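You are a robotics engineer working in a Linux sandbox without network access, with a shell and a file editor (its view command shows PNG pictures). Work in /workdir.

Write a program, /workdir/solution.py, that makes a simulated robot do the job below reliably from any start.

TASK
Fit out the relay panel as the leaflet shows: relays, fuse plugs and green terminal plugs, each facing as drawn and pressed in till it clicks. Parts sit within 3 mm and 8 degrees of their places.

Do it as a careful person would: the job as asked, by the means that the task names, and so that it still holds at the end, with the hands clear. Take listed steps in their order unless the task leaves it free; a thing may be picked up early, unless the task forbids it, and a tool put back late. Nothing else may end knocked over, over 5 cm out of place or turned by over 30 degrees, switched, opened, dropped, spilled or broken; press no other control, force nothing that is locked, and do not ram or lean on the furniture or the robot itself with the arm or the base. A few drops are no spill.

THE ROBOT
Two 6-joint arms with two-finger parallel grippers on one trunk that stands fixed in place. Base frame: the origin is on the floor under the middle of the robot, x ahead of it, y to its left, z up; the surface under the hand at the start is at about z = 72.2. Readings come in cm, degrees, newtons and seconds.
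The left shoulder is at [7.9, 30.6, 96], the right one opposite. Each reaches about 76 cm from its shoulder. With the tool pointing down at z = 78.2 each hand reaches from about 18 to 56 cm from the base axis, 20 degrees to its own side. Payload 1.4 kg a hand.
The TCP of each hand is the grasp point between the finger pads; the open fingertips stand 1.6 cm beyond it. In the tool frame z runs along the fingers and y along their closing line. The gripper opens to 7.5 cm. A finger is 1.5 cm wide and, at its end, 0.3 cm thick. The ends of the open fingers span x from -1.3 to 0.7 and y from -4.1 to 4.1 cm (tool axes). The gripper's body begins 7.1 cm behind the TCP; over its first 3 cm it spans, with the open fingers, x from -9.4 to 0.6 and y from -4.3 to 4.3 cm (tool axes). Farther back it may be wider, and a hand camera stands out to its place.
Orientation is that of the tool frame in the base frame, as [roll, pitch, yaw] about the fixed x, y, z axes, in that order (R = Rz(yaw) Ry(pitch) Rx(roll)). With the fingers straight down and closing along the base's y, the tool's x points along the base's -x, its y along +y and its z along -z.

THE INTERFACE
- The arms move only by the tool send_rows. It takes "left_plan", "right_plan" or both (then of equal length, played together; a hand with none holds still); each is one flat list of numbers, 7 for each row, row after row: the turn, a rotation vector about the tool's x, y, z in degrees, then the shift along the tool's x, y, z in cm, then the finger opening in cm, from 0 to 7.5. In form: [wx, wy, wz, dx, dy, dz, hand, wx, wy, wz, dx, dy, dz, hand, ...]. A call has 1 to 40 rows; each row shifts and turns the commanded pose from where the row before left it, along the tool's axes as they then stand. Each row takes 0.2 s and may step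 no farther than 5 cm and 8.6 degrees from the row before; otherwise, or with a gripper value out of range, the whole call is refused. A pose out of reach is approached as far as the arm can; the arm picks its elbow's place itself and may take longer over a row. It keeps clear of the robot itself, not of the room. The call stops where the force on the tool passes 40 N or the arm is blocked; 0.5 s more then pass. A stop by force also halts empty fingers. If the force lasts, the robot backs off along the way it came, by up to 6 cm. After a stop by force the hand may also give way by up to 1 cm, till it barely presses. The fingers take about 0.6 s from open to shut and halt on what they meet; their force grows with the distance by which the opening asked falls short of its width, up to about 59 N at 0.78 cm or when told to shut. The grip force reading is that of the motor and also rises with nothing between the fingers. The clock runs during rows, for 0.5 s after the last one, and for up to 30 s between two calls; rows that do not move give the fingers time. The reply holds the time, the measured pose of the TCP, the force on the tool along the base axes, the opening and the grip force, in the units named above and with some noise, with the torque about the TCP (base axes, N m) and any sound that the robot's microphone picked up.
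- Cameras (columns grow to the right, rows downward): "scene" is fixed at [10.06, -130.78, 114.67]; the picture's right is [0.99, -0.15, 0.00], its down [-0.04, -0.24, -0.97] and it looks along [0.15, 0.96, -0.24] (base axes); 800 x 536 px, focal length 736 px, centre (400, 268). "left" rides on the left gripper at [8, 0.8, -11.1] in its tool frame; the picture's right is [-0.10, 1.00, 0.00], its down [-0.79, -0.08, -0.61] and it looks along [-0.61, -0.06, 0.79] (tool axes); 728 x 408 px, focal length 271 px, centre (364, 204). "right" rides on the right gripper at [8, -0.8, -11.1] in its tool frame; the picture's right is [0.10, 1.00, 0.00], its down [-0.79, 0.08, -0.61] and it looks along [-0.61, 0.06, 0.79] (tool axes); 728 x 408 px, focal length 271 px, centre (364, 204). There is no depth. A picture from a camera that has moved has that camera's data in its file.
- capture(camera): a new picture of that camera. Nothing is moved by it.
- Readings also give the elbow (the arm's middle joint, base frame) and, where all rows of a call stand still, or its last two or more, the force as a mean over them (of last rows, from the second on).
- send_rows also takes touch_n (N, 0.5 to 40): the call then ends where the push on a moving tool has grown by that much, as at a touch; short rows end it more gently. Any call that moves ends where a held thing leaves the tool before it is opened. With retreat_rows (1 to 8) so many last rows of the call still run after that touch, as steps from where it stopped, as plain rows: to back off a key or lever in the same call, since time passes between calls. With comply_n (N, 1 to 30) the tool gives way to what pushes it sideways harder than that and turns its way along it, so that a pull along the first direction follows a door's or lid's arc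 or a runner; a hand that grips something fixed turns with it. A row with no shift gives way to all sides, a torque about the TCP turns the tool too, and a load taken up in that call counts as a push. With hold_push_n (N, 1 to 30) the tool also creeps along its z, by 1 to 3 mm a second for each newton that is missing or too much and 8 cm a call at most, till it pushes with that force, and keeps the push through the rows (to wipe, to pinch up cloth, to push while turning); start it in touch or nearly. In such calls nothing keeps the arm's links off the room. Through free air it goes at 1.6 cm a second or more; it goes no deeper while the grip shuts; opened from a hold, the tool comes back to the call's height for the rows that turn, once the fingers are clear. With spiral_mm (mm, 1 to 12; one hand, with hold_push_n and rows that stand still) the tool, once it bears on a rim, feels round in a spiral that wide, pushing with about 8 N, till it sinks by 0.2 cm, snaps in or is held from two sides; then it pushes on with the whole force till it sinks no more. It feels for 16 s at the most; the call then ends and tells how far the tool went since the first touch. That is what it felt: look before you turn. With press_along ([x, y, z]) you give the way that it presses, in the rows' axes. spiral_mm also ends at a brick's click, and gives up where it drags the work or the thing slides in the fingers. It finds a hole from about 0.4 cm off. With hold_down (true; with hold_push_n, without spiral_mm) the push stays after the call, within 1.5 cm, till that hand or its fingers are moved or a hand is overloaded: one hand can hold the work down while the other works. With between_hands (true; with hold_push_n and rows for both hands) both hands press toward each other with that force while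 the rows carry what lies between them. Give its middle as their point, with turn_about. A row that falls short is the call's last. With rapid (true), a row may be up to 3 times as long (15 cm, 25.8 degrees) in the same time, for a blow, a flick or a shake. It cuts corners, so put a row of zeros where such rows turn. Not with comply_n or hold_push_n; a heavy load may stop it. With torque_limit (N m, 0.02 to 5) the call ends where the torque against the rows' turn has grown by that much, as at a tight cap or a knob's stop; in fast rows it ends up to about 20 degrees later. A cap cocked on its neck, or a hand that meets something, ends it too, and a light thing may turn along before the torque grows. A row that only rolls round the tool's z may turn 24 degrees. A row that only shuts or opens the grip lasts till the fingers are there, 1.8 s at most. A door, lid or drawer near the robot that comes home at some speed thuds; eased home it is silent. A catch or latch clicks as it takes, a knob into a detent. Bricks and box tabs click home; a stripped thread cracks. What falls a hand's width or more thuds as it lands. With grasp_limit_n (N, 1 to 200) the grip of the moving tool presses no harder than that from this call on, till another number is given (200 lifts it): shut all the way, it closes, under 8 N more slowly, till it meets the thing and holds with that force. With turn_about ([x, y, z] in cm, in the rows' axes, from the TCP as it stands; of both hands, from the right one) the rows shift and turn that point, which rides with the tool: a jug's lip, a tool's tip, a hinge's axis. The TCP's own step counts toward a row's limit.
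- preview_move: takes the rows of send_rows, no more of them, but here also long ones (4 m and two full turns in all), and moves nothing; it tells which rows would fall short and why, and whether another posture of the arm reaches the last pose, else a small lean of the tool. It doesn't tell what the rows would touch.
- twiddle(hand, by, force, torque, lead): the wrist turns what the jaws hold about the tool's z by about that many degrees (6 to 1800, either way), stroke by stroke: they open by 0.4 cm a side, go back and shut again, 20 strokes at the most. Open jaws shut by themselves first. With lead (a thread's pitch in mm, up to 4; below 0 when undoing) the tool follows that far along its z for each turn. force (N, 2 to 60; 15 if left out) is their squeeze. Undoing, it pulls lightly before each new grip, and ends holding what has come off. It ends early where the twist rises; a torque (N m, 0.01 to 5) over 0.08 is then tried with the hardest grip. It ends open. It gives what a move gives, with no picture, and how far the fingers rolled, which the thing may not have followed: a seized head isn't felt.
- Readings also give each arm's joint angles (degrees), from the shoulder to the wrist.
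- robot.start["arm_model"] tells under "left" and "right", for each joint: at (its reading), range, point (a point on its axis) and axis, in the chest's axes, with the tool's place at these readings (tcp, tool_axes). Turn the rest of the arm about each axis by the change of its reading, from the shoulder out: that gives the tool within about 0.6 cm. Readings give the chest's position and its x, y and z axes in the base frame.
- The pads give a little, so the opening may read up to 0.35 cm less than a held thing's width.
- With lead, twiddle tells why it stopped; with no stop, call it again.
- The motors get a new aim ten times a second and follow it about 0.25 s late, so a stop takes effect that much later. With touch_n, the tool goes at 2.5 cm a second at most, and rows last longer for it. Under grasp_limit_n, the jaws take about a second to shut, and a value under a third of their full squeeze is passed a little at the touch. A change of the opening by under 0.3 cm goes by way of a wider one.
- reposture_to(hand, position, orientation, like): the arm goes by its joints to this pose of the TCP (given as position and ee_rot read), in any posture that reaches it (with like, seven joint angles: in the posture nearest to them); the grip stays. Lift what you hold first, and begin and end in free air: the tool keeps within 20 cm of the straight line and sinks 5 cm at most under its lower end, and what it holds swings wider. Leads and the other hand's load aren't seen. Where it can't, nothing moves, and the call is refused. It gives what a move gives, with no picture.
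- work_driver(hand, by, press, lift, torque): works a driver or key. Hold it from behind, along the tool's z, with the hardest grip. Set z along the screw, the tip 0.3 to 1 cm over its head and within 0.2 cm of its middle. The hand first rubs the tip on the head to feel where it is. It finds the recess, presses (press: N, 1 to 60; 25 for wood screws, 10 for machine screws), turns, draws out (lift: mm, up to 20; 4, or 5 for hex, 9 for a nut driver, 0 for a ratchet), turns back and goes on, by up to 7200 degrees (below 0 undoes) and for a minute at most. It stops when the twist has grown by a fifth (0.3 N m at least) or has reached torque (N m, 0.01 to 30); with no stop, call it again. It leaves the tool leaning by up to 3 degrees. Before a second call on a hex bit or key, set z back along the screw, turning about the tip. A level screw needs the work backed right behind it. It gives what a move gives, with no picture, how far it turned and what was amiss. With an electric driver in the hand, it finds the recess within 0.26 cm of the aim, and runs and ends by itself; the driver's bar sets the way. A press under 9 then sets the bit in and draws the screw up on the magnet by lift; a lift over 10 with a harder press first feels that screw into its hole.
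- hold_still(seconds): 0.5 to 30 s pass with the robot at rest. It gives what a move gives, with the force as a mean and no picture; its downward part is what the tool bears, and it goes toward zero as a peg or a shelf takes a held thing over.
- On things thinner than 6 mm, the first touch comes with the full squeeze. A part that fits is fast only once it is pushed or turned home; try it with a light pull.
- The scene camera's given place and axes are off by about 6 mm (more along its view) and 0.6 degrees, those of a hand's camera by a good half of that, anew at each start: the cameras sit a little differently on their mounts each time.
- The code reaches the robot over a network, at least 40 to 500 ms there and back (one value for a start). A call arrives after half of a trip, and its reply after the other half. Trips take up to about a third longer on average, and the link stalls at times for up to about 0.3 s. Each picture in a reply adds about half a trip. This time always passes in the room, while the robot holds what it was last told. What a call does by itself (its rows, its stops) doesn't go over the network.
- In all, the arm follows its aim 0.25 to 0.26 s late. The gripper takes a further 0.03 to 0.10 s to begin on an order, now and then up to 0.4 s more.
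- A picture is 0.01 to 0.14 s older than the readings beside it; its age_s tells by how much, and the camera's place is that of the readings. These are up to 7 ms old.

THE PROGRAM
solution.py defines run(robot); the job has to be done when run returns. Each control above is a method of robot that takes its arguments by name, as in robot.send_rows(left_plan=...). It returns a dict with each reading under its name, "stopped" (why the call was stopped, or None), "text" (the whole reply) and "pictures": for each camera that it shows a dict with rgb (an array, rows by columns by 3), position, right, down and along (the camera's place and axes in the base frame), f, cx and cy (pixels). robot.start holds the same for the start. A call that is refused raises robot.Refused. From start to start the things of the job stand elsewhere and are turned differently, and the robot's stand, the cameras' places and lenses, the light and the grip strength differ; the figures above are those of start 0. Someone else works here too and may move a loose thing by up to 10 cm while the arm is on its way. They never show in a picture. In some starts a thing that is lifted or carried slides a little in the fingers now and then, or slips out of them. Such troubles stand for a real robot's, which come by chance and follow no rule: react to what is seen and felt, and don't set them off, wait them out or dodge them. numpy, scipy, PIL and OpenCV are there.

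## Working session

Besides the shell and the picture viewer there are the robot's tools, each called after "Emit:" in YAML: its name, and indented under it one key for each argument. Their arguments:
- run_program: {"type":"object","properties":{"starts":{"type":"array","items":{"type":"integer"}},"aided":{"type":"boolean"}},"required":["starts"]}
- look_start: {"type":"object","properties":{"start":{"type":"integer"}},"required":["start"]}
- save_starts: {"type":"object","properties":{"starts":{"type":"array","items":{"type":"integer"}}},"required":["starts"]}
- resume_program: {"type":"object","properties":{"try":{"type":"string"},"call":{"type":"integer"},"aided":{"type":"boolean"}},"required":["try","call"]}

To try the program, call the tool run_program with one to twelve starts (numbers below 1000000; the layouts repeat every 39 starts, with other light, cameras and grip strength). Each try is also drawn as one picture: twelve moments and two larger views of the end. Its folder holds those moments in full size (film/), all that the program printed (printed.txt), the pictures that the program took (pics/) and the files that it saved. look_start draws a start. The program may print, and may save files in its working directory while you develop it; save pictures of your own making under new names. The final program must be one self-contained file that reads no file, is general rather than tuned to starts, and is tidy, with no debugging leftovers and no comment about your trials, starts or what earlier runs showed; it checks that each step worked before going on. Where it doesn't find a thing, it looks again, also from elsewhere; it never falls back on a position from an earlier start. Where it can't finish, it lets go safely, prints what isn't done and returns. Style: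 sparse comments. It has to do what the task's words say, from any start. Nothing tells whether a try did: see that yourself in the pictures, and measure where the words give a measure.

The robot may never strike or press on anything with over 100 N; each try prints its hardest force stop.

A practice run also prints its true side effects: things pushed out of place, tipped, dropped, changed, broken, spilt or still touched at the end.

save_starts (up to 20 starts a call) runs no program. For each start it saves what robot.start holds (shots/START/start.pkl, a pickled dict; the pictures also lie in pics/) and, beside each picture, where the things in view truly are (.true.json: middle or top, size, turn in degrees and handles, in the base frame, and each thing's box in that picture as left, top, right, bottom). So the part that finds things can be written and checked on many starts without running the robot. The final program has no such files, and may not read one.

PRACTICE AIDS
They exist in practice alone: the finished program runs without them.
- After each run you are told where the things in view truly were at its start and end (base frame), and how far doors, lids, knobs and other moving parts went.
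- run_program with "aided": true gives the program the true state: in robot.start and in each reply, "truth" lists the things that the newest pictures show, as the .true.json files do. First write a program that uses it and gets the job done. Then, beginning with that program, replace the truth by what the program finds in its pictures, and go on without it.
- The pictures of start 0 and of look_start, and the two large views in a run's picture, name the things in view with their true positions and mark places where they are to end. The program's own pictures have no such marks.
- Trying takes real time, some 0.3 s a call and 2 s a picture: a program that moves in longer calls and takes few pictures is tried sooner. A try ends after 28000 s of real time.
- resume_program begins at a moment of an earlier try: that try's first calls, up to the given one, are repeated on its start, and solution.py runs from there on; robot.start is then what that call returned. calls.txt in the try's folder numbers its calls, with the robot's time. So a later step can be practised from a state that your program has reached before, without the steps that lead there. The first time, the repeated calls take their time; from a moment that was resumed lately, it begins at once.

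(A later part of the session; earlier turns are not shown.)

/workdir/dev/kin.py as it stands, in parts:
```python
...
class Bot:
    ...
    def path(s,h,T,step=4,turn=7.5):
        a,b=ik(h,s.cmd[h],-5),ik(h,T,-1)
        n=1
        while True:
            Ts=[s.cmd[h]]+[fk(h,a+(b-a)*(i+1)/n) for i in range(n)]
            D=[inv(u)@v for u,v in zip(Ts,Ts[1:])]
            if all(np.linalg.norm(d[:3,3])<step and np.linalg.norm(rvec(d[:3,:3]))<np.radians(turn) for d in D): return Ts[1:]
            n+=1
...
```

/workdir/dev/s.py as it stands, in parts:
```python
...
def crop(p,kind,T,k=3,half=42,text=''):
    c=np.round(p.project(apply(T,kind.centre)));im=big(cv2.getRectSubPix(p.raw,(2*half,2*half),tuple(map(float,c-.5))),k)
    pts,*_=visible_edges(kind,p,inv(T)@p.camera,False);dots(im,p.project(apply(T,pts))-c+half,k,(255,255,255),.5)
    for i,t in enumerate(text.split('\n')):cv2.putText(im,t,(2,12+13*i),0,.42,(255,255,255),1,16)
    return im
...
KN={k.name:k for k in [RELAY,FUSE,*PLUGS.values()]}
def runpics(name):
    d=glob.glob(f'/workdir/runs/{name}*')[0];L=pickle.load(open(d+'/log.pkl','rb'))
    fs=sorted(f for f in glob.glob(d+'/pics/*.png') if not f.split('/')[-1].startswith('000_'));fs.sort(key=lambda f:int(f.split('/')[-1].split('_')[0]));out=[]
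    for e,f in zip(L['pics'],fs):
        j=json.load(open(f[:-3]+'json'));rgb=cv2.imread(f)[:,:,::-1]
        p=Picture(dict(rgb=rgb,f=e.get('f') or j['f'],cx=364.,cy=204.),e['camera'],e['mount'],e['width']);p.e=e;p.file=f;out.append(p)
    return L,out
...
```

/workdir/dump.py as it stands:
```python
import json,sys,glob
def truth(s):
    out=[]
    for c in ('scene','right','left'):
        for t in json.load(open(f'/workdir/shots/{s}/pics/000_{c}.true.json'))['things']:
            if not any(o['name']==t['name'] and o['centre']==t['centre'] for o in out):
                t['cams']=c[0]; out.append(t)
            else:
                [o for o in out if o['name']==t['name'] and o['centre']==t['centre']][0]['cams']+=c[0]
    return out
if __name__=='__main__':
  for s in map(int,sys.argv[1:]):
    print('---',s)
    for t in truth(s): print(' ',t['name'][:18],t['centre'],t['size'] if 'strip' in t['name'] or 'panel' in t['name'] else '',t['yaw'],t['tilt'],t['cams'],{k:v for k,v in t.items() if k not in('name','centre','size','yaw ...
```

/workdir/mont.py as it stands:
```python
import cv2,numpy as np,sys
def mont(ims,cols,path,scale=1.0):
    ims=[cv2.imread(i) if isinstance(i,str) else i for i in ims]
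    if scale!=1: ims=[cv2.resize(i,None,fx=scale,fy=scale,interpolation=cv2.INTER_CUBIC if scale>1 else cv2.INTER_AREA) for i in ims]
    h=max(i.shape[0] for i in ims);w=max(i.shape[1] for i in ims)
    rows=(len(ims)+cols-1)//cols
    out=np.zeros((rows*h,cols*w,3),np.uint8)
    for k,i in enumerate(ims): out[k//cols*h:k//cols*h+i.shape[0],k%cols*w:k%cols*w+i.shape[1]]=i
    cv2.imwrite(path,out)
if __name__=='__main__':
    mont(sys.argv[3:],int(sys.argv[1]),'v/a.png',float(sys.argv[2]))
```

```bash
cd /workdir; wc runs/017*/say.txt; grep -v "checkpoint\|held\|review\|next\|reached" runs/017*/say.txt | cut -c1-150 | head -150
```

```text
  360  4565 25692 runs/017_start0/say.txt
[24 c56 13] examine orange [('relay', 0, 0.71), ('relay', 4, 3.72), ('relay', 4, 4.77)] snug 0.95
[24 c56 13] pick left 0.8066666666666664 [-1. -0. -0.] [ 0.    0.37 -0.93] 4.4
[25 c63 14] shut 2.06 2.100000000006229 relay
[27 c67 14] sight [-0.79  0.43 -0.65  0.21 -0.77  1.79] [-0.11  0.13 -0.02]
[27 c68 14] touch [-0.53  0.03 -0.24] 
[27 c69 14] touch [ 0.05 -0.05 -0.3 ] 
[27 c70 14] press 14 [ 0.6 -0.8 16.9] snap [41.49 -0.85 75.14]
[28 c72 14] sight [-0.24  0.31 -0.4   0.01  0.16 -0.11] [ 0.01 -0.02 -0.03]
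[28 c72 14] seated K1 76.17023618978858
[29 c77 15] examine orange [('relay', 0, 1.03), ('relay', 0, 4.12), ('relay', 4, 4.49)] snug 0.92
[29 c77 15] pick right 2.8453655794060144 [-1. -0. -0.] [ 0.   -0.21 -0.98] 4.4
[30 c83 16] TROUBLE out of reach
[31 c87 16] examine blue [('relay', 0, 0.22), ('relay', 0, 3.59), ('relay', 4, 4.21)] snug 0.85
[31 c87 17] pick left 0.8066666666666664 [0. 1. 0.] [ 0.37  0.   -0.93] 5.0
[32 c94 17] shut 2.71 2.7000000000048217 relay
[34 c98 18] sight [-0.92  1.32 -0.66 -0.01 -0.56  1.37] [-0.12  0.12 -0.  ]
[34 c99 18] touch [-0.45  0.35 -0.2 ] 
[34 c100 18] touch [-0.02 -0.01 -0.23] 
[34 c101 18] press 14 [-4.7  3.7 18.9]  [42.31 -5.16 75.8 ]
[34 c102 18] press 18.0 [-2.7  3.4 23.8]  [42.3  -5.1  75.75]
[35 c105 18] sight [-0.86  1.2   0.71 -0.51 -0.01  2.05] [ 0.08 -0.01  0.04]
[35 c106 18] touch [-0.22  0.37 -0.25] 
[35 c107 18] touch [ 0.36 -0.22 -0.26] 
[35 c108 18] touch [-0.05  0.   -0.29] 
[35 c109 18] press 14 [-1.2  2.2 16.9] snap [42.17 -5.48 75.14]
[36 c111 18] sight [-0.6   0.51  0.24  0.13 -0.02 -0.04] [ 0.05 -0.04 -0.02]
[36 c111 18] seated K2 76.18268277229046
[37 c118 19] examine purple [('relay', 0, 0.95), ('relay', 0, 3.88), ('relay', 4, 4.12)] snug 0.93
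[37 c118 19] pick right 0.0 [-0. -1. -0.] [ 0.  0. -1.] 5.0
[38 c124 19] shut 2.71 2.700000000004446 relay
[40 c128 20] sight [-0.1  -0.23 -0.39  0.33 -0.06  2.17] [-0.05 -0.07 -0.09]
[40 c129 20] touch [-0.38 -0.26 -0.23] 
[40 c130 20] touch [ 0.08 -0.05 -0.34] 
[40 c131 20] press 14 [ 0.3  0.1 16.8]  [ 44.68 -18.72  75.33]
[40 c132 20] press 18.0 [ 0.   0.9 19.2] snap [ 44.71 -18.74  74.87]
[41 c134 20] sight [-0.77 -0.2  -0.02 -0.09  0.01 -0.03] [ 0.12 -0.02 -0.07]
[41 c134 20] seated K5 76.13154199155021
[42 c141 21] examine blue [('relay', 0, 6.62), ('relay', 0, 6.72), ('relay', 0, 6.74)] snug 0.22
[44 c145 22] pick left 2.0 [1. 0. 0.] [ 0. -0.  1.] 4.4
[45 c147 22] TROUBLE it does not lie as it seemed to
[46 c149 22] examine orange [('relay', 0, 1.36), ('relay', 4, 4.35), ('relay', 0, 4.65)] snug 0.92
[46 c149 23] pick left 3.9365895432695828 [-0.  1. -0.] [-0. -0. -1.] 5.013765349941988
[47 c156 23] shut 2.71 2.700000000005322 relay
[48 c158 24] put down [25.2  8.  73. ]
[50 c167 24] examine orange [('relay', 0, 1.48), ('relay', 4, 4.31), ('relay', 0, 4.88)] snug 0.90
[50 c167 25] pick right 0.0 [-1. -0. -0.] [ 0.  0. -1.] 4.4
[51 c177 25] shut 2.06 2.100000000003977 relay
[53 c181 26] sight [-0.58 -0.62 -0.88  0.76 -0.31  1.9 ] [-0.14 -0.08 -0.09]
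[53 c182 26] touch [-0.27 -0.05 -0.27] 
[53 c183 26] touch [-0.28 -0.14 -0.29] 
[53 c184 26] touch [ 0.02 -0.06 -0.33] 
[53 c185 26] press 14 [-0.7 -0.2 16.9]  [ 43.85 -14.29  75.49]
[53 c186 26] press 18.0 [-1.8 -0.8 20.5]  [ 43.84 -14.29  75.38]
[54 c189 26] sight [-0.65 -0.07  0.23 -0.2  -0.17  1.67] [ 0.12 -0.    0.07]
[54 c190 26] touch [ 0.08  0.08 -0.44] 
[54 c191 26] touch [ 0.11 -0.01 -0.46] 
[54 c192 26] press 14 [ 1.9  0.8 17. ]  [ 44.11 -14.51  75.51]
[54 c193 26] press 22.0 [ 2.9  0.4 25.5]  [ 44.06 -14.5   75.3 ]
[55 c196 26] sight [ 0.33 -0.34 -0.51  0.29  0.03  1.73] [-0.07 -0.03  0.06]
[55 c197 26] touch [-0.12  0.03 -0.4 ] 
[55 c198 26] touch [ 0.13  0.07 -0.47] 
[55 c199 26] touch [ 0.05  0.02 -0.56] 
[55 c200 26] press 14 [-1.4 -0.8 15.3]  [ 44.06 -14.33  75.17]
[55 c201 26] press 20.0 [ 2.   0.7 20.4] snap [ 44.06 -14.34  74.75]
[56 c203 26] sight [ 0.17  0.03  0.16  0.04  0.13 -0.15] [-0.09  0.03 -0.09]
[56 c203 26] seated K4 76.10577851705077
[57 c210 27] examine blue [('relay', 4, 5.54), ('relay', 0, 5.92), ('relay', 0, 6.57)] snug 0.17
[59 c214 28] pick left 3.292014773261397 [ 1.  0. -0.] [0.   0.98 0.21] 4.4
[59 c215 28] STOP {'stopped': None, 'clock': 377.0, 'left hand out of reach, approached as far as the arm can': "row 35 (row 35: the arm would meet th
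[59 c216 28] TROUBLE out of reach
[60 c218 28] examine blue [('relay', 0, 0.83), ('relay', 4, 4.67), ('relay', 0, 4.83)] snug 0.83
[60 c218 29] pick left 3.489141598373052 [-1.  0. -0.] [ 0.  0. -1.] 4.40032403604508
[61 c224 29] shut 2.06 2.100000000004798 relay
[62 c226 30] put down [25.2  8.  73. ]
[64 c235 30] examine blue [('relay', 0, 0.11), ('relay', 4, 3.55), ('relay', 4, 5.02)] snug 0.87
[64 c235 30] pick right 0.0 [-0. -1. -0.] [ 0.  0. -1.] 5.0
[65 c241 31] STOP {'stopped': None, 'clock': 415.8, 'right hand out of reach, approached as far as the arm can': "row 3 (row 3: the arm would meet the
[65 c242 31] TROUBLE out of reach
[66 c246 31] examine blue [('relay', 0, -0.31), ('relay', 4, 3.31), ('relay', 4, 4.94)] snug 0.86
[66 c246 32] pick right 0.9137733993469805 [-0. -1. -0.] [ 0.  0. -1.] 5.0
[67 c252 32] STOP {'stopped': None, 'clock': 437.2, 'right hand out of reach, approached as far as the arm can': "row 3 (row 3: the arm would meet the
[67 c253 32] TROUBLE out of reach
[68 c257 33] examine blue [('relay', 0, -0.3), ('relay', 4, 3.42), ('relay', 0, 4.59)] snug 0.91
[68 c257 33] pick right 0.4763358067574299 [-0. -1. -0.] [ 0.  0. -1.] 5.0
[69 c263 33] STOP {'stopped': None, 'clock': 459.3, 'right hand out of reach, approached as far as the arm can': "row 3 (row 3: the arm would meet the
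[69 c264 33] TROUBLE out of reach
[70 c268 34] examine blue [('relay', 0, -0.26), ('relay', 4, 3.54), ('relay', 0, 4.35)] snug 0.91
[70 c268 34] pick right 3.2336853261605034 [-1. -0. -0.] [ 0.  0. -1.] 4.4
[71 c274 35] STOP {'stopped': None, 'clock': 481.3, 'right hand out of reach, approached as far as the arm can': "row 3 (row 3: the arm would meet the
[71 c275 35] TROUBLE out of reach
[84 c303 38] examine blue [('relay', 0, -0.1), ('relay', 4, 3.33), ('relay', 0, 4.75)] snug 0.90
[84 c303 38] pick right 0.0 [-0. -1. -0.] [ 0.  0. -1.] 5.0
[85 c309 38] STOP {'stopped': None, 'clock': 537.3, 'right hand out of reach, approached as far as the arm can': "row 3 (row 3: the arm would meet the
[85 c310 38] TROUBLE out of reach
[86 c314 39] examine blue [('relay', 0, -0.26), ('relay', 4, 3.77), ('relay', 0, 3.89)] snug 0.87
[86 c314 39] pick right 0.8916600081330153 [-0. -1. -0.] [ 0.  0. -1.] 5.0
[87 c320 40] STOP {'stopped': None, 'clock': 559.7, 'right hand out of reach, approached as far as the arm can': "row 3 (row 3: the arm would meet the
[87 c321 40] TROUBLE out of reach
[88 c325 40] examine blue [('relay', 0, -0.22), ('relay', 4, 3.36), ('relay', 0, 4.72)] snug 0.86
[88 c325 40] pick right 1.7476392306899862 [-0. -1. -0.] [ 0.  0. -1.] 5.0
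[89 c331 41] STOP {'stopped': None, 'clock': 581.5, 'right hand out of reach, approached as far as the arm can': "row 3 (row 3: the arm would meet the
[89 c332 41] TROUBLE out of reach
[90 c336 41] examine blue [('relay', 0, -0.26), ('relay', 4, 3.78), ('relay', 0, 4.46)] snug 0.90
[90 c336 42] pick right 2.3834418993961712 [-1. -0. -0.] [ 0.  0. -1.] 4.4
[91 c346 42] shut 2.06 2.100000000004918 relay
[93 c350 43] sight [-1.03 -0.33 -0.33  0.54  0.09  2.8 ] [-0.2  -0.02 -0.1 ]
[93 c351 43] touch [0.   0.09 0.03] 
[93 c352 43] press 14 [ 0.7 -0.1 14. ]  [43.05 -9.64 75.32]
[93 c353 43] press 18.0 [ 0.5 -0.4 16.3] snap [43.05 -9.68 74.82]
[94 c355 43] sight [-1.03 -0.39  0.45 -0.07  0.07 -0.16] [-0.1  -0.09 -0.01]
[94 c355 43] seated K3 76.18863530761254
[95 c360 43] examine yellow [('fuse ', 2, 0.93), ('fuse ', 2, 2.6), ('fuse ', 1, 2.94)] snug 0.73
[95 c360 43] pick right 2.00430131116798 [ 0. -1.  0.] [ 1.  0. -0.] 5.2
[96 c367 44] shut 2.88 2.900000000002373 fuse plug
[97 c369 44] meet [26.36  3.87 81.79] [1. 0. 0.] [ 0.  0. -1.] 1.118244122108377
[99 c374 45] offered yellow  snug 0.57 [-0.6   0.03  0.51] 1.823514976462243
[100 c376 45] offered yellow  snug 0.64 [-0.89  0.12  0.87] 0.9461490332089892
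[101 c381 45] taken 1.24 1.1500000000044108 2.88
[103 c388 46] sight [ 5.87  1.77  0.7  -0.32 -0.06  1.53] [ 0.03 -0.04  0.01]
[103 c389 46] touch [0.05 0.02 0.06] 
[103 c390 46] touch [0.03 0.02 0.04] 
[103 c391 46] press 14 [-1.1  0.5 18.8]  [33.9  -5.92 75.48]
[103 c392 46] press 18.0 [-2.2  3.3 22.4]  [33.85 -5.74 75.37]
[104 c395 46] sight [-0.18 -0.07 -0.36  0.12 -0.11  2.11] [ 0.01  0.05 -0.05]
[104 c396 46] touch [-0.04  0.26  0.4 ] 
[104 c397 46] touch [ 0.02  0.01 -0.07] 
[104 c398 46] press 14 [-0.3  1.5 23.4]  [33.89 -5.95 75.39]
[104 c399 46] press 22.0 [ 0.4 -0.4 27.1] snap [33.88 -5.38 74.43]
[105 c401 47] sight [-4.35  0.14 -0.33 -0.05 -0.09  0.11] [0.02 0.05 0.01]
[105 c401 47] seated F2 75.9078936742924
[106 c408 47] examine red [('fuse ', 2, 0.68), ('fuse ', 2, 1.98), ('fuse ', 1, 2.62)] snug 0.84
[106 c408 48] pick right 6.50049872230216 [-0. -1. -0.] [ 0.86 -0.    0.52] 5.20380118555318
[107 c414 49] shut 2.89 2.900000000003572 fuse plug
[108 c416 49] meet [46.07 17.15 80.8 ] [1. 0. 0.] [ 0.  0. -1.] 2.1855115091991304
[110 c421 49] offered red  snug 0.64 [ 0.25 -0.84 -0.12] 2.5592951962468424
[111 c423 50] offered red  snug 0.63 [ 0.63 -0.94 -0.05] 2.5274770229421724
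[112 c431 50] taken 1.27 1.1500000000038066 2.89
[114 c438 50] sight [ 0.94 -0.94 -0.33  0.26  0.53  1.75] [-0.01 -0.13 -0.  ]
[114 c439 50] touch [-0.15  0.03 -0.25] 
[114 c440 50] touch [ 0.01 -0.06 -0.37] 
[114 c441 50] press 14 [ 3.9 -3.  16.9] snap [33.5  -2.31 74.78]
[115 c443 51] sight [ 0.19 -0.02 -0.25  0.   -0.12 -0.16] [-0.05 -0.04 -0.01]
[115 c443 51] seated F1 75.89266384793505
[116 c450 52] examine green [('3 way', 1, 0.41), ('3 way', 4, 1.11), ('3 way', 3, 1.12)] snug 0.78
[116 c450 52] pick right 2.5029943929697227 [-1.  0.  0.] [ 0. -1. -0.] 3.724
[117 c452 52] TROUBLE it does not lie as it seemed to
[118 c454 53] examine green [('4 way', 1, 0.46), ('4 way', 4, 1.0), ('4 way', 1, 1.05)] snug 0.69
[119 c456 54] pick right 3.9730790884583014 [-1.  0.  0.] [ 0. -1. -0.] 4.232
[120 c463 54] shut 1.93 1.932000000002208 4 way plug
[121 c465 55] meet [34.03  4.77 91.06] [0. 1. 0.] [ 0.52  0.   -0.86] 1.295966525947775
```

```bash
cd /workdir && cp solution.py /workdir/dev/sol_017.py; grep -v "checkpoint" runs/017*/say.txt | awk -F'[[ ]' '$2>=120' | cut -c1-150; grep STOP runs/017*/say.txt | head -2 | cut -c90-; cat > dev/fits.py <<'EOF'
import sys;sys.path[:0]=['/workdir/dev']
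from s import *
L,P=runpics(sys.argv[1]);ims=[]
for a in sys.argv[2:]:
    r=list(map(int,a.split('-')))
    for i in range(r[0],min(r[-1]+1,len(P))):
        p=P[i]
        if 'fit' in p.e: ims.append(crop(p,KN[p.e['fit'][0]],p.e['fit'][1],2.5,48,f"{i} {p.e.get('tag','')}"))
        elif p.e['held']: h=p.e['held'][0];ims.append(crop(p,KN[h[1]],h[3]@h[2],2.5,48,f'{i}'))
mont(ims,6,'/workdir/v/a.png')
EOF
python3 dev/fits.py 017 42-45 57-60 95-105 110-126
```

```text
[120 c458 54] review green [('4 way', 1, 1.46), ('4 way', 4, 2.28), ('4 way', 1, 3.01)] snug 0.76 [-0.04  0.18 -0.  ]
[120 c462 54] reached [-0.02 -0.04  0.16] [0. 0. 0.]
[120 c463 54] shut 1.93 1.932000000002208 4 way plug
[121 c465 54] held green   [0.27 0.52] [-0.11 12.32  0.  ] [-0.39  0.02 -0.09] 1.92
[121 c465 54] next 1000.0 4.014454098699719 6.222506900488691
[121 c465 55] meet [34.03  4.77 91.06] [0. 1. 0.] [ 0.52  0.   -0.86] 1.295966525947775
[122 c467 55] held green   [0.66 0.7 ] [0.01 0.   0.02] [-0.01 -0.    0.01] 1.92
[123 c470 55] offered green  snug 0.41 [-0.67 -0.12  0.44] 0.3994432154445722
[124 c472 55] offered green  snug 0.38 [-0.77 -0.01  0.8 ] 1.0804832404485283
[124 c475 55] reached [ 0.01 -0.02  0.04] [0. 0. 0.]
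[125 c477 55] taken 0.0 1.5000000000033376 1.92
[125 c479 55] TROUBLE the other hand missed the part
[125 c481 56] next 1000.0 4.0181663422125276 1000.0
[125 c481 56] meet [34.35  2.77 86.49] [0. 1. 0.] [ 0.52  0.   -0.86] 1.3045717368470524
[126 c483 56] held green   [0.66 0.77] [-0.   -7.92  0.13] [0.14 0.   0.01] 1.92
[127 c486 56] offered green  snug 0.59 [-0.33  0.16  0.62] 1.1530089668922328
[128 c488 56] offered green  snug 0.64 [-0.25  0.18  0.55] 1.5362649447762986
[128 c490 56] reached [-0.02 -0.22  0.05] [0. 0. 0.]
[129 c492 56] taken 1.54 1.5000000000029468 1.92
[130 c497 57] held green   [0.52 0.72] [-0.52  1.37  0.83] [-0.19  0.04  0.5 ] 1.54
[130 c497 57] next 1.8724512971676714 1000.0 1000.0
[131 c499 57] held green   [0.8  0.73] [-0.14  0.02  0.12] [-0.  0.  0.] 1.54
[131 c499 57] sight [-0.11  0.58 -0.6  -0.29 -0.36  1.81] [-0.08  0.14  0.  ]
[131 c500 57] touch [-0.26 -0.05 -0.72] 
[131 c501 57] touch [-0.25 -0.   -0.71] 
[131 c502 57] touch [-0.21  0.02 -0.42] 
[131 c503 57] touch [-0.07  0.13 -0.09] 
[131 c504 57] press 14 [-2.2  3.  17.7] snap [ 36.21 -19.17  74.68]
[132 c506 57] held green   [0.69 0.59] [-0.04  0.01 -0.03] [-0.01 -0.01 -0.01] 1.54
[132 c506 57] sight [-1.07  0.33  0.3  -0.06  0.    0.01] [-0.05  0.1   0.02]
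[132 c506 57] seated X3 75.8403437136249
[133 c513 58] examine green [('5 way', 1, 0.72), ('5 way', 4, 0.98), ('5 way', 1, 1.14)] snug 0.73
[134 c515 58] review green [('5 way', 1, 1.19), ('5 way', 4, 1.8), ('5 way', 1, 2.22)] snug 0.92 [-0.11 -0.1   0.07]
[134 c515 58] pick right 2.9928502204644314 [-1.  0.  0.] [ 0. -1. -0.] 4.74
[135 c517 59] review green [('5 way', 1, 1.95), ('5 way', 4, 2.55), ('5 way', 1, 3.25)] snug 0.68 [0.27 0.27 0.12]
[135 c520 59] reached [ 0.02 -0.06  0.12] [0. 0. 0.]
[135 c521 59] shut 2.42 2.440000000001939 5 way plug
[136 c523 59] held green   [0.69 0.54] [-0.02  0.12  0.06] [0.06 0.02 0.05] 2.42
[136 c523 59] next 1000.0 2.9928502204644314 6.3439072369724885
[136 c523 59] meet [ 30.57 -14.14  80.51] [0. 1. 0.] [ 0.37  0.   -0.93] 0.7238687341612647
[137 c525 60] held green   [0.84 0.75] [ 0.03 -0.01  0.12] [0.01 0.01 0.  ] 2.42
[138 c528 60] offered green  snug 0.62 [0.31 0.33 0.32] 0.9066466726139439
[139 c530 60] offered green  snug 0.66 [0.25 0.25 0.32] 1.3703240084690502
[139 c533 60] reached [ 0.07  0.05 -0.02] [0. 0. 0.]
[140 c535 60] taken 1.54 1.5000000000031575 2.41
[141 c540 60] held green   [0.7  0.73] [0.02 0.15 0.02] [-0.03  0.02 -0.  ] 1.54
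[141 c540 60] next 0.943398775279071 1000.0 1000.0
[142 c542 61] held green   [0.77 0.67] [0.01 0.11 0.01] [-0.02 -0.01  0.01] 1.54
[142 c542 61] sight [-0.5   0.74 -0.39 -0.09 -0.47  2.06] [-0.06  0.11 -0.01]
[142 c543 61] touch [-0.09  0.11 -0.13] 
[142 c544 61] touch [-0.03  0.18 -0.68] snap
[143 c546 61] held green   [0.7  0.56] [-0.  0.  0.] [-0.01 -0.01  0.01] 1.54
[143 c546 61] sight [-0.4   0.49 -0.1  -0.17  0.03  0.11] [-0.02  0.08  0.06]
[143 c546 61] seated X2 75.87533288448705
[144 c553 61] examine green [('3 way', 1, 0.34), ('3 way', 3, 0.98), ('3 way', 4, 1.06)] snug 0.66
[144 c553 61] pick right 4.366085437613365 [-1.  0.  0.] [ 0.   -0.93 -0.37] 3.724
[145 c555 62] review green [('3 way', 1, 0.79), ('3 way', 4, 2.07), ('3 way', 3, 2.08)] snug 0.76 [ 0.15 -0.51  0.03]
[145 c561 62] reached [0.12 0.25 0.14] [0. 0. 0.]
[145 c562 62] shut 1.42 1.424000000001912 3 way plug
[146 c564 62] held green   [0.68 0.83] [-0.25  0.12  0.84] [ 0.2   0.04 -0.23] 1.42
[146 c564 62] next 1000.0 2.496523719662026 5.768999145232916
[146 c564 62] TROUBLE no room to change hands
[146 c564 63] next 1000.0 2.496523719662026 5.767701588648165
[146 c564 63] TROUBLE no room to change hands
[146 c564 63] next 1000.0 2.496523719662026 5.84972841208195
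[146 c564 63] put down [ 50.4  -30.3   73.16]
[147 c566 64] held green   [0.81 0.87] [0.05 0.1  0.08] [ 0.02 -0.01 -0.04] 1.42
[148 c573 64] examine green [('3 way', 1, 0.54), ('3 way', 4, 0.91), ('3 way', 5, 0.94)] snug 0.83
[149 c575 64] review green [('3 way', 1, 1.1), ('3 way', 4, 1.54), ('3 way', 1, 1.85)] snug 0.89 [ 0.09 -0.03 -0.03]
[150 c577 65] review green [('3 way', 1, 1.54), ('3 way', 4, 2.29), ('3 way', 1, 2.76)] snug 0.73 [-0.05 -0.08  0.01]
[150 c577 65] pick right 2.492669636723967 [-1.  0.  0.] [ 0. -1. -0.] 3.724
[151 c579 65] review green [('3 way', 1, 1.98), ('3 way', 4, 3.07), ('3 way', 1, 3.61)] snug 0.81 [-0.04  0.12  0.05]
[151 c583 65] reached [-0.12  0.13 -0.03] [0. 0. 0.]
[151 c584 65] shut 1.4 1.4240000000021256 3 way plug
[152 c586 65] held green   [0.56 0.73] [0.11 4.36 0.18] [0.32 0.01 0.04] 1.4
[152 c586 66] next 1000.0 2.4687141214873716 5.582464101230184
[152 c586 66] meet [ 27.97 -15.6   88.19] [0. 1. 0.] [ 0.21  0.   -0.98] 0.4041049426228524
[153 c588 66] held green   [0.88 0.9 ] [ 0.03 -0.08  0.09] [-0.    0.02  0.01] 1.4
[154 c591 66] offered green  snug 0.69 [0.3  0.48 0.59] 1.5505499467692965
[155 c593 66] offered green  snug 0.68 [0.29 0.44 0.51] 1.2327116143875108
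[155 c596 66] reached [ 0.14  0.03 -0.06] [0. 0. 0.]
[156 c598 66] taken 1.56 1.5000000000027243 1.4
[157 c603 66] held green   [0.55 0.6 ] [-0.05 -0.02  0.06] [-0.    0.03  0.04] 1.55
[157 c603 67] next 0.43008093188519647 1000.0 3.55634858752967
[158 c605 67] held green   [0.36 0.34] [-0.03 -0.04  0.06] [-0.03  0.01 -0.01] 1.55
[158 c605 67] sight [-0.16  0.64 -0.41 -0.12 -0.25  2.03] [ 0.    0.07 -0.01]
[158 c606 67] touch [-0.14  0.27  0.18] 
[158 c607 67] touch [-0.12  0.35 -0.41] snap
[159 c609 67] held green   [0.35 0.34] [-0.01 -0.03  0.01] [0.   0.   0.01] 1.54
[159 c609 67] sight [-0.25  1.09 -0.08 -0.35  0.    0.4 ] [0.02 0.03 0.01]
[159 c609 67] seated X1 75.83075686721318
s far as the arm can': "row 35 (row 35: the arm would meet the robot's body; short by 2.6 cm and 0.0 degrees)", "left joints allow a turn about the tool's z of": [240.0, 0.0]}
as far as the arm can': "row 3 (row 3: the arm would meet the robot's body; short by 0.5 cm and 0.0 degrees)", "right joints allow a turn about the tool's z of": [0.0, -50.0]}
```

View /workdir/v/a.png

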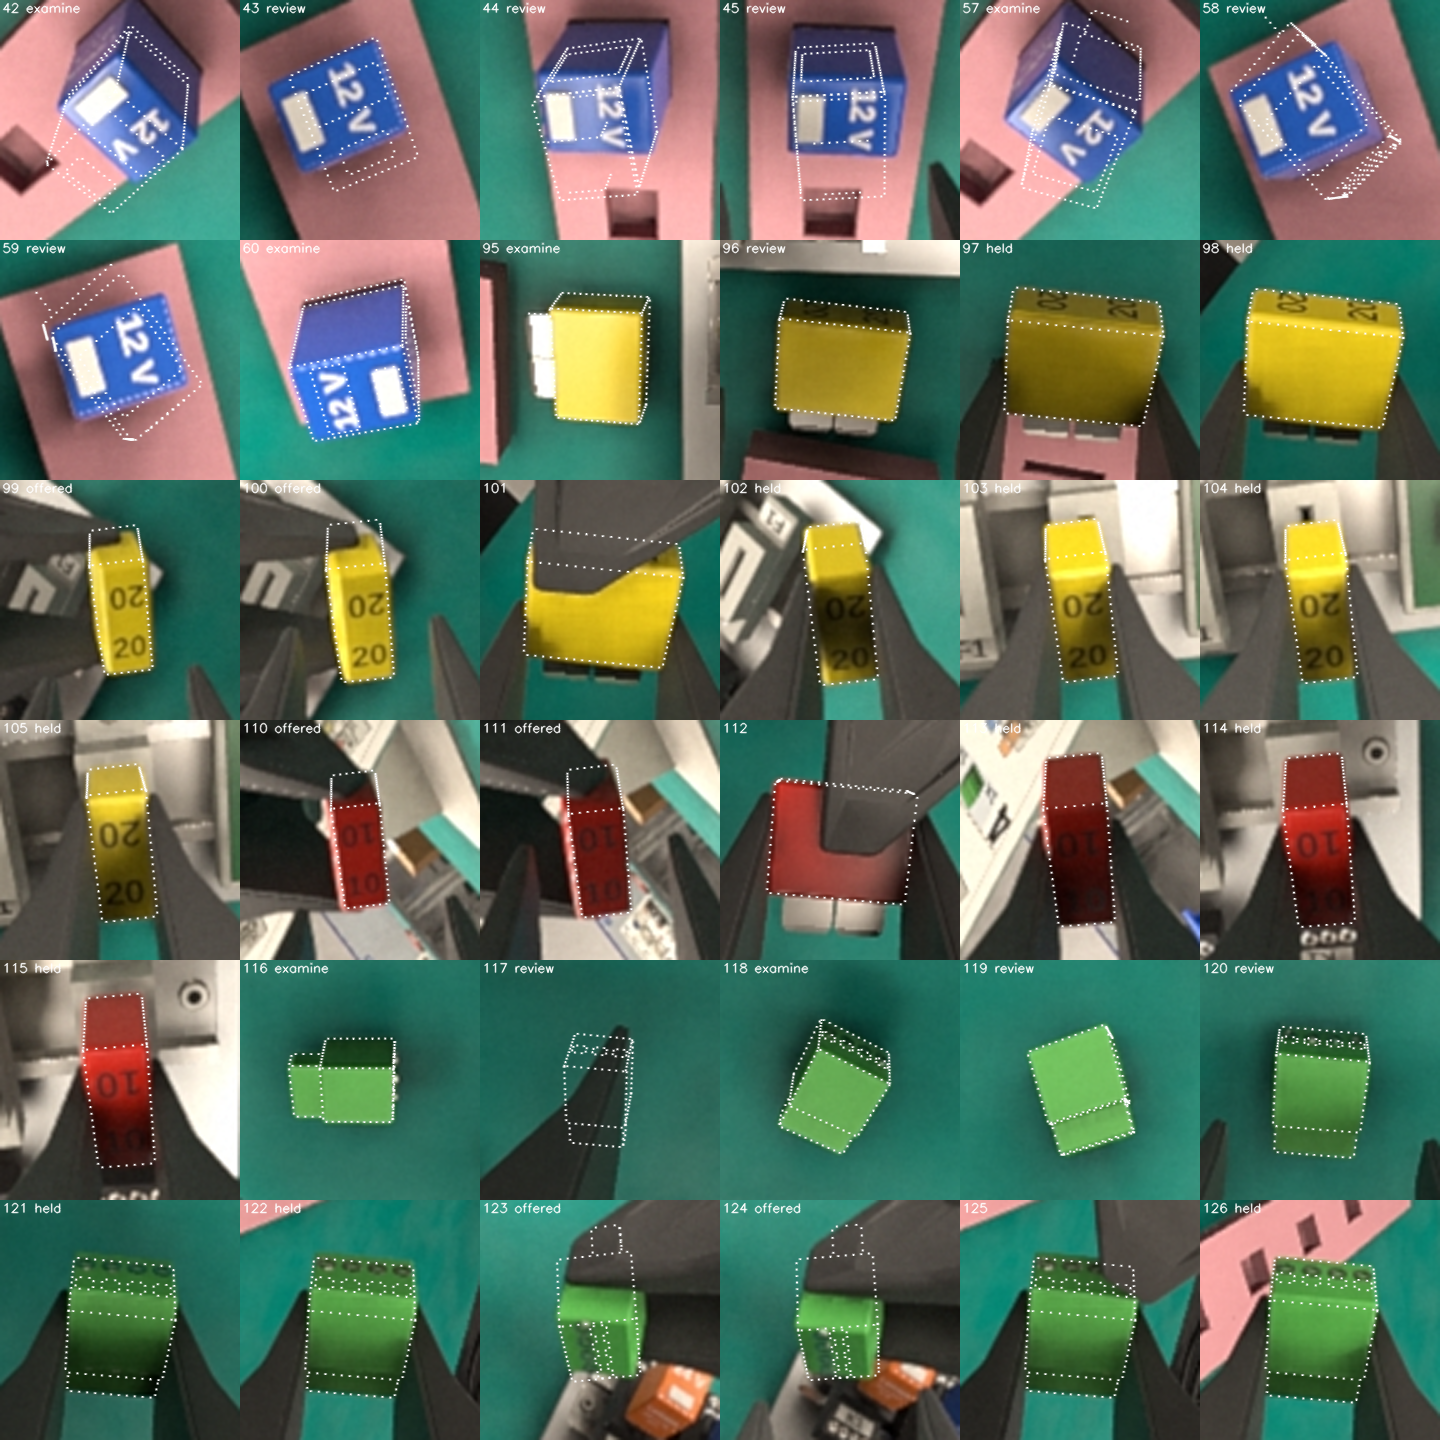

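```bash
cd /workdir && wc -l src/* dev/*.py && cat build.py && cat src/a_geom.py src/b_models.py
```

```text
   152 src/a_geom.py
   105 src/b_models.py
   234 src/c_vision.py
   208 src/d_parts.py
   115 src/e_calib.py
   155 src/f_arm.py
   107 src/g_space.py
   277 src/h_world.py
   210 src/i_plan.py
   239 src/j_skills.py
    67 src/k_main.py
    42 dev/al.py
    50 dev/ba.py
    13 dev/calls.py
    42 dev/dims.py
    40 dev/e1.py
    24 dev/e2.py
    29 dev/e3.py
    10 dev/ed.py
    46 dev/edge.py
   114 dev/fake.py
    10 dev/fits.py
    54 dev/hook.py
    29 dev/kerr.py
    84 dev/kin.py
    21 dev/orth.py
    47 dev/s.py
    66 dev/sfm.py
  1945 dev/sol_017.py
    25 dev/t1.py
    16 dev/t2.py
    28 dev/t3.py
    38 dev/t4.py
    31 dev/t5.py
     9 dev/tid.py
    13 dev/u.py
  4695 total
import glob,sys
def source(extra=()):
    return '\n\n'.join(open(f).read().strip('\n')+'\n' for f in sorted(glob.glob('/workdir/src/*.py'))+list(extra))
if __name__=='__main__':
    s=source(sys.argv[1:]);compile(s,'solution.py','exec');open('/workdir/solution.py','w').write(s);print(s.count('\n'),'lines')
"""Fits out the relay panel: relays, then fuse plugs, then terminal plugs. Lengths are in cm."""
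from copy import copy
from itertools import product

import cv2
import numpy as np
from scipy.spatial.transform import Rotation

# ---------------------------------------------------------------- geometry

X, Y, Z = np.eye(3)


def rot(vector):
    vector = np.asarray(vector, float)
    return Rotation.from_rotvec(vector.reshape(-1, 3)).as_matrix().reshape(vector.shape + (3,))


def turn(axis, degrees):
    return rot(np.multiply.outer(np.radians(degrees), axis))


def rotvec(R):
    return Rotation.from_matrix(R[..., :3, :3]).as_rotvec()


def length(v):
    return np.linalg.norm(v, axis=-1)


def unit(v):
    return v / (length(v)[..., None] + 1e-12)


def pose(R=np.eye(3), p=(0, 0, 0)):
    R, p = np.asarray(R), np.asarray(p)
    T = np.zeros(np.broadcast_shapes(R.shape[:-2], p.shape[:-1]) + (4, 4))
    T[..., :3, :3], T[..., :3, 3], T[..., 3, 3] = R, p, 1
    return T


def inv(T):
    R = np.swapaxes(T[..., :3, :3], -1, -2)
    return pose(R, -(R @ T[..., :3, 3:])[..., 0])


def apply(T, points):
    points = np.asarray(points, float)
    if points.ndim == 1:
        return T[..., :3, :3] @ points + T[..., :3, 3]
    return points @ np.swapaxes(T[..., :3, :3], -1, -2) + T[..., None, :3, 3]


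def shifted(T, v):
    return pose(T[..., :3, :3], T[..., :3, 3] + v)


def nudged(T, twist):
    return T @ pose(rot(twist[..., :3]), twist[..., 3:])


def twist_between(A, B):
    D = inv(A) @ B
    return np.concatenate([rotvec(D), D[..., :3, 3]], -1)


def angle_between(A, B):
    return np.degrees(length(twist_between(A, B)[..., :3]))


def grid(*axes):
    return np.stack(np.meshgrid(*axes, indexing="ij"), -1).reshape(-1, len(axes)).astype(float)


def stiffness(degrees, cm):
    """Information matrix of a twist with these standard deviations."""
    return np.diag(np.r_[np.radians(degrees) * np.ones(3), cm * np.ones(3)] ** -2)


# ---------------------------------------------------------------- arm kinematics

SIDES = {"left": 1, "right": -1}
TABLE = 72.2
DOWN = np.diag([-1.0, 1, -1])
LINKS = np.array([[0, 0, 0], [2, 0, 0], [0, 0, 26.4], [24.5, 0, 6], [7.4, 0, 0], [0, 0, 0]])
AXES = np.array([Z, Y, Y, Y, Z, X])
FLANGE = pose(turn(Y, 90), (16.625, 0, -4.4))
LOWER = np.radians([-120, -60, -68, -88, -88, -118])
UPPER = np.radians([120, 118, 85, 88, 88, 118])
MASSES = np.array([0, 1.47, 0.98, 0.47, 0.4, 0.65])
CENTRES = np.array([[0, 0, 0], [0, 0, 13], [12, 0, 5.4], [6, 0, 0], [3.5, 0, 0], [7, 0, 0]])


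def link_frames(q):
    F = pose(rot(q[..., None] * AXES), LINKS)
    for j in range(1, 6):
        F[..., j, :, :] = F[..., j - 1, :, :] @ F[..., j, :, :]
    return F


def forward(q):
    return link_frames(q)[..., 5, :, :] @ FLANGE


def inverse(T):
    """Joint angles for tool poses given from the shoulder; NaN beyond reach."""
    R = T[..., :3, :3]
    w = T[..., :3, 3] - 4.4 * R[..., 0] - 16.625 * R[..., 2]
    q1 = np.arctan2(w[..., 1], w[..., 0])
    c, s = np.cos(q1)[..., None], np.sin(q1)[..., None]
    ahead, across = c * R[..., 0, :] + s * R[..., 1, :], c * R[..., 1, :] - s * R[..., 0, :]
    q5 = np.arcsin(across[..., 2].clip(-1, 1))
    q6 = np.arctan2(across[..., 0], across[..., 1])
    pitch = np.arctan2(-R[..., 2, 2], ahead[..., 2])
    a = np.hypot(w[..., 0], w[..., 1]) - 2 - 7.4 * np.cos(pitch)
    b = w[..., 2] + 7.4 * np.sin(pitch)
    upper, fore = 26.4, np.hypot(24.5, 6)
    with np.errstate(invalid="ignore"):
        bend = np.arccos((a * a + b * b - upper ** 2 - fore ** 2) / (2 * upper * fore))
    q2 = np.arctan2(a, b) - np.arctan2(fore * np.sin(bend), upper + fore * np.cos(bend))
    q3 = bend - np.arctan2(24.5, 6)
    return np.stack([q1, q2, q3, pitch - q2 - q3, q5, q6], -1)


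def leeway(q):
    """Degrees left to the nearest joint limit."""
    return np.nan_to_num(np.degrees(np.minimum(q - LOWER, UPPER - q).min(-1)), nan=-99)


def spare_reach(q):
    return np.nan_to_num(51.6 * (1 - np.cos((q[..., 2] + np.arctan2(24.5, 6)) / 2)))


def joint_axes(q):
    F = link_frames(q)
    return (F[..., :3, :3] @ AXES[..., None])[..., 0], F[..., :3, 3]


def gravity_torque(q):
    axes, origins = joint_axes(q)
    centres = (link_frames(q)[..., :3, :3] @ CENTRES[..., None])[..., 0] + origins
    beyond = np.triu(np.ones((6, 6))) * MASSES
    levers = beyond @ centres - beyond.sum(1)[:, None] * origins
    return (np.cross(levers, -0.0981 * Z) * axes).sum(-1)


def jacobian(q, T):
    """Twist of the frame T (given from the shoulder), in its own axes, for each joint."""
    axes, origins = joint_axes(q)
    R = T[..., :3, :3]
    columns = np.concatenate([axes @ R, np.cross(axes, T[..., None, :3, 3] - origins) @ R], -1)
    return np.swapaxes(columns, -1, -2)
# ---------------------------------------------------------------- models, built of boxes

MAT, PLATE, BLACK, HOLE, WHITE, BOARD, GREEN, BODY, METAL, SCREW, PRINT = range(11)
TO_FEATURE = np.array([[0.3, 0.45, 0.15], [0.7, -0.7, 0], [0, -0.5, 0.5]], np.float32).T
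LOOKS = np.array([(25, 120, 105), (170, 165, 160), (50, 48, 48), (12, 12, 12), (225, 220, 210),
                  (45, 85, 48), (85, 175, 75)]) @ TO_FEATURE
FILM = 0.004
FOOT = 0.8


def box(material, x, half_x, y, half_y, z0, z1=None):
    z1 = z0 + FILM if z1 is None else z1
    return material, [[x - half_x, y - half_y, z0], [x + half_x, y + half_y, z1]]


class Shape:
    def __init__(self, boxes, step):
        self.materials = np.array([m for m, _ in boxes] + [MAT])
        self.boxes = np.array([b for _, b in boxes], float)
        self.corners = np.array([grid(*b.T) for b in self.boxes])
        points, directions, owners = [], [], []
        for (k, (low, high)), axis in product(enumerate(self.boxes), range(3)):
            size = high - low
            if size[axis] < 0.3:
                continue
            count = max(1, int(size[axis] / step))
            values = [(a, b) if b - a > 0.05 else ((a + b) / 2,) for a, b in zip(low, high)]
            values[axis] = low[axis] + size[axis] * (np.arange(count) + 0.5) / count
            points.append(grid(*values))
            directions += [np.eye(3)[axis]] * len(points[-1])
            owners += [k] * len(points[-1])
        self.points, self.directions, self.owners = np.vstack(points), np.array(directions), np.array(owners)

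    def as_seen(self, which, eye):
        return self.points[which]

    def cast(self, origin, rays):
        """The box that each ray meets first (-1 for none), how far on, and the axis of the face."""
        slope = (1 / np.where(rays == 0, 1e-9, rays)).astype(np.float32).T[:, :, None]
        low, high = (self.boxes - origin).astype(np.float32).transpose(1, 2, 0)[:, :, None]
        a, b = slope * low, slope * high
        entry = np.minimum(a, b)
        near = entry.max(0)
        near[(near > np.maximum(a, b).min(0)) | (near < 0)] = np.inf
        first, rows = near.argmin(1), np.arange(len(rays))
        reach = near[rows, first]
        return np.where(np.isfinite(reach), first, -1), reach, entry[:, rows, first].argmax(0)


class Kind(Shape):
    """A part. Its origin is under its body, z points to its head and -y to its front."""

    def __init__(self, name, size, rounding, details):
        self.name, self.size, self.rounding = name, np.array(size), rounding
        self.centre = Z * size[2] / 2
        self.bounds = np.array([[-size[0] / 2, -size[1] / 2, -FOOT], [size[0] / 2, size[1] / 2, size[2]]])
        super().__init__(details, 0.16)

    def as_seen(self, which, eye):
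        """Edge points, moved to where the rounded body shows its outline or its crease."""
        points, directions = self.points[which], self.directions[which]
        outward = np.sign(points - self.boxes[0].mean(0)) * (1 - directions)
        across = unit(np.cross(directions, points - eye))
        across *= np.sign((across * outward).sum(1))[:, None]
        normals = np.where((across * outward).min(1)[:, None] > -0.1, across, unit(outward))
        return points + self.rounding * (normals - outward) * (self.owners[which] == 0)[:, None]


def plug_kind(ways):
    half = ways * 0.254
    poles = (np.arange(ways) - (ways - 1) / 2) * 0.508
    return Kind(f"{ways} way plug", (2 * half, 1.6, 1.8), 0.08, [
        box(BODY, 0, half, 0, 0.8, 0, 1.8), box(BODY, 0, half - 0.057, 0.29, 0.31, -0.78, 0),
        *[box(SCREW, x, 0.17, 0, 0.17, 1.8) for x in poles],
        *[box(HOLE, x, 0.14, -0.8, FILM, 0.5, 0.79) for x in poles]])


RELAY = Kind("relay", (2.2, 2.8, 3.5), 0.15, [
    box(BODY, 0, 1.1, 0, 1.4, 0.3, 3.5), box(BLACK, 0, 1.08, 0, 1.38, 0.02, 0.3),
    box(WHITE, 0, 0.61, -0.86, 0.31, 3.52), box(PRINT, 0, 0.92, 0.5, 0.4, 3.5), box(PRINT, 0, 0.9, -1.4, FILM, 1.1, 2.9),
    box(METAL, 0, 0.7, -0.7, 0.02, -FOOT, 0.02), box(METAL, 0, 0.5, 0.7, 0.02, -FOOT, 0.02)])
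FUSE = Kind("fuse plug", (1.25, 3.0, 2.4), 0.12, [
    box(BODY, 0, 0.625, 0, 1.5, 0, 2.4), box(METAL, 0, 0.02, 0, 1.11, -FOOT, 0)])
PLUGS = {ways: plug_kind(ways) for ways in (3, 4, 5)}
KINDS = {"orange": [RELAY], "blue": [RELAY], "purple": [RELAY], "red": [FUSE], "yellow": [FUSE],
         "green": list(PLUGS.values())}


def panel_shape():
    boxes = [box(PLATE, 0, 12.5, 0, 8.5, 0.63, 0.78),
             box(PLATE, 4, 6.7, -4.2, 2.9, 1.73, 2.38), box(BOARD, 4, 6.5, -4.2, 2.7, 2.38, 2.5)]
    for x in (-9, -4.5, 0, 4.5, 9):
        boxes += [box(BLACK, x, 1.37, 4, 3.57, 1.6, 3), box(BLACK, x, 1.4, 4, 1.7, 3, 4),
                  box(WHITE, x, 1.02, 1.735, 0.375, 3),
                  box(HOLE, x, 1.05, 3.3, 0.22, 4), box(HOLE, x, 0.7, 4.7, 0.22, 4)]
    for x in (-9.2, -5.4):
        boxes += [box(PLATE, x, 0.87, -4.2, 3.17, 1.6, 2.7), box(PLATE, x, 0.9, -4.2, 1.8, 2.7, 3.7),
                  box(BLACK, x, 0.12, -4.2, 1.15, 3.7)]
    for x, ways in ((-0.6, 3), (3.7, 5), (8.3, 4)):
        boxes += [box(GREEN, x, ways * 0.254 + 0.2, -4.2, 0.61, 2.5, 3.62),
                  box(GREEN, x, ways * 0.254, -3.42, 0.08, 3.62, 4)]
    return Shape(boxes, 0.45)


PANEL = panel_shape()
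```

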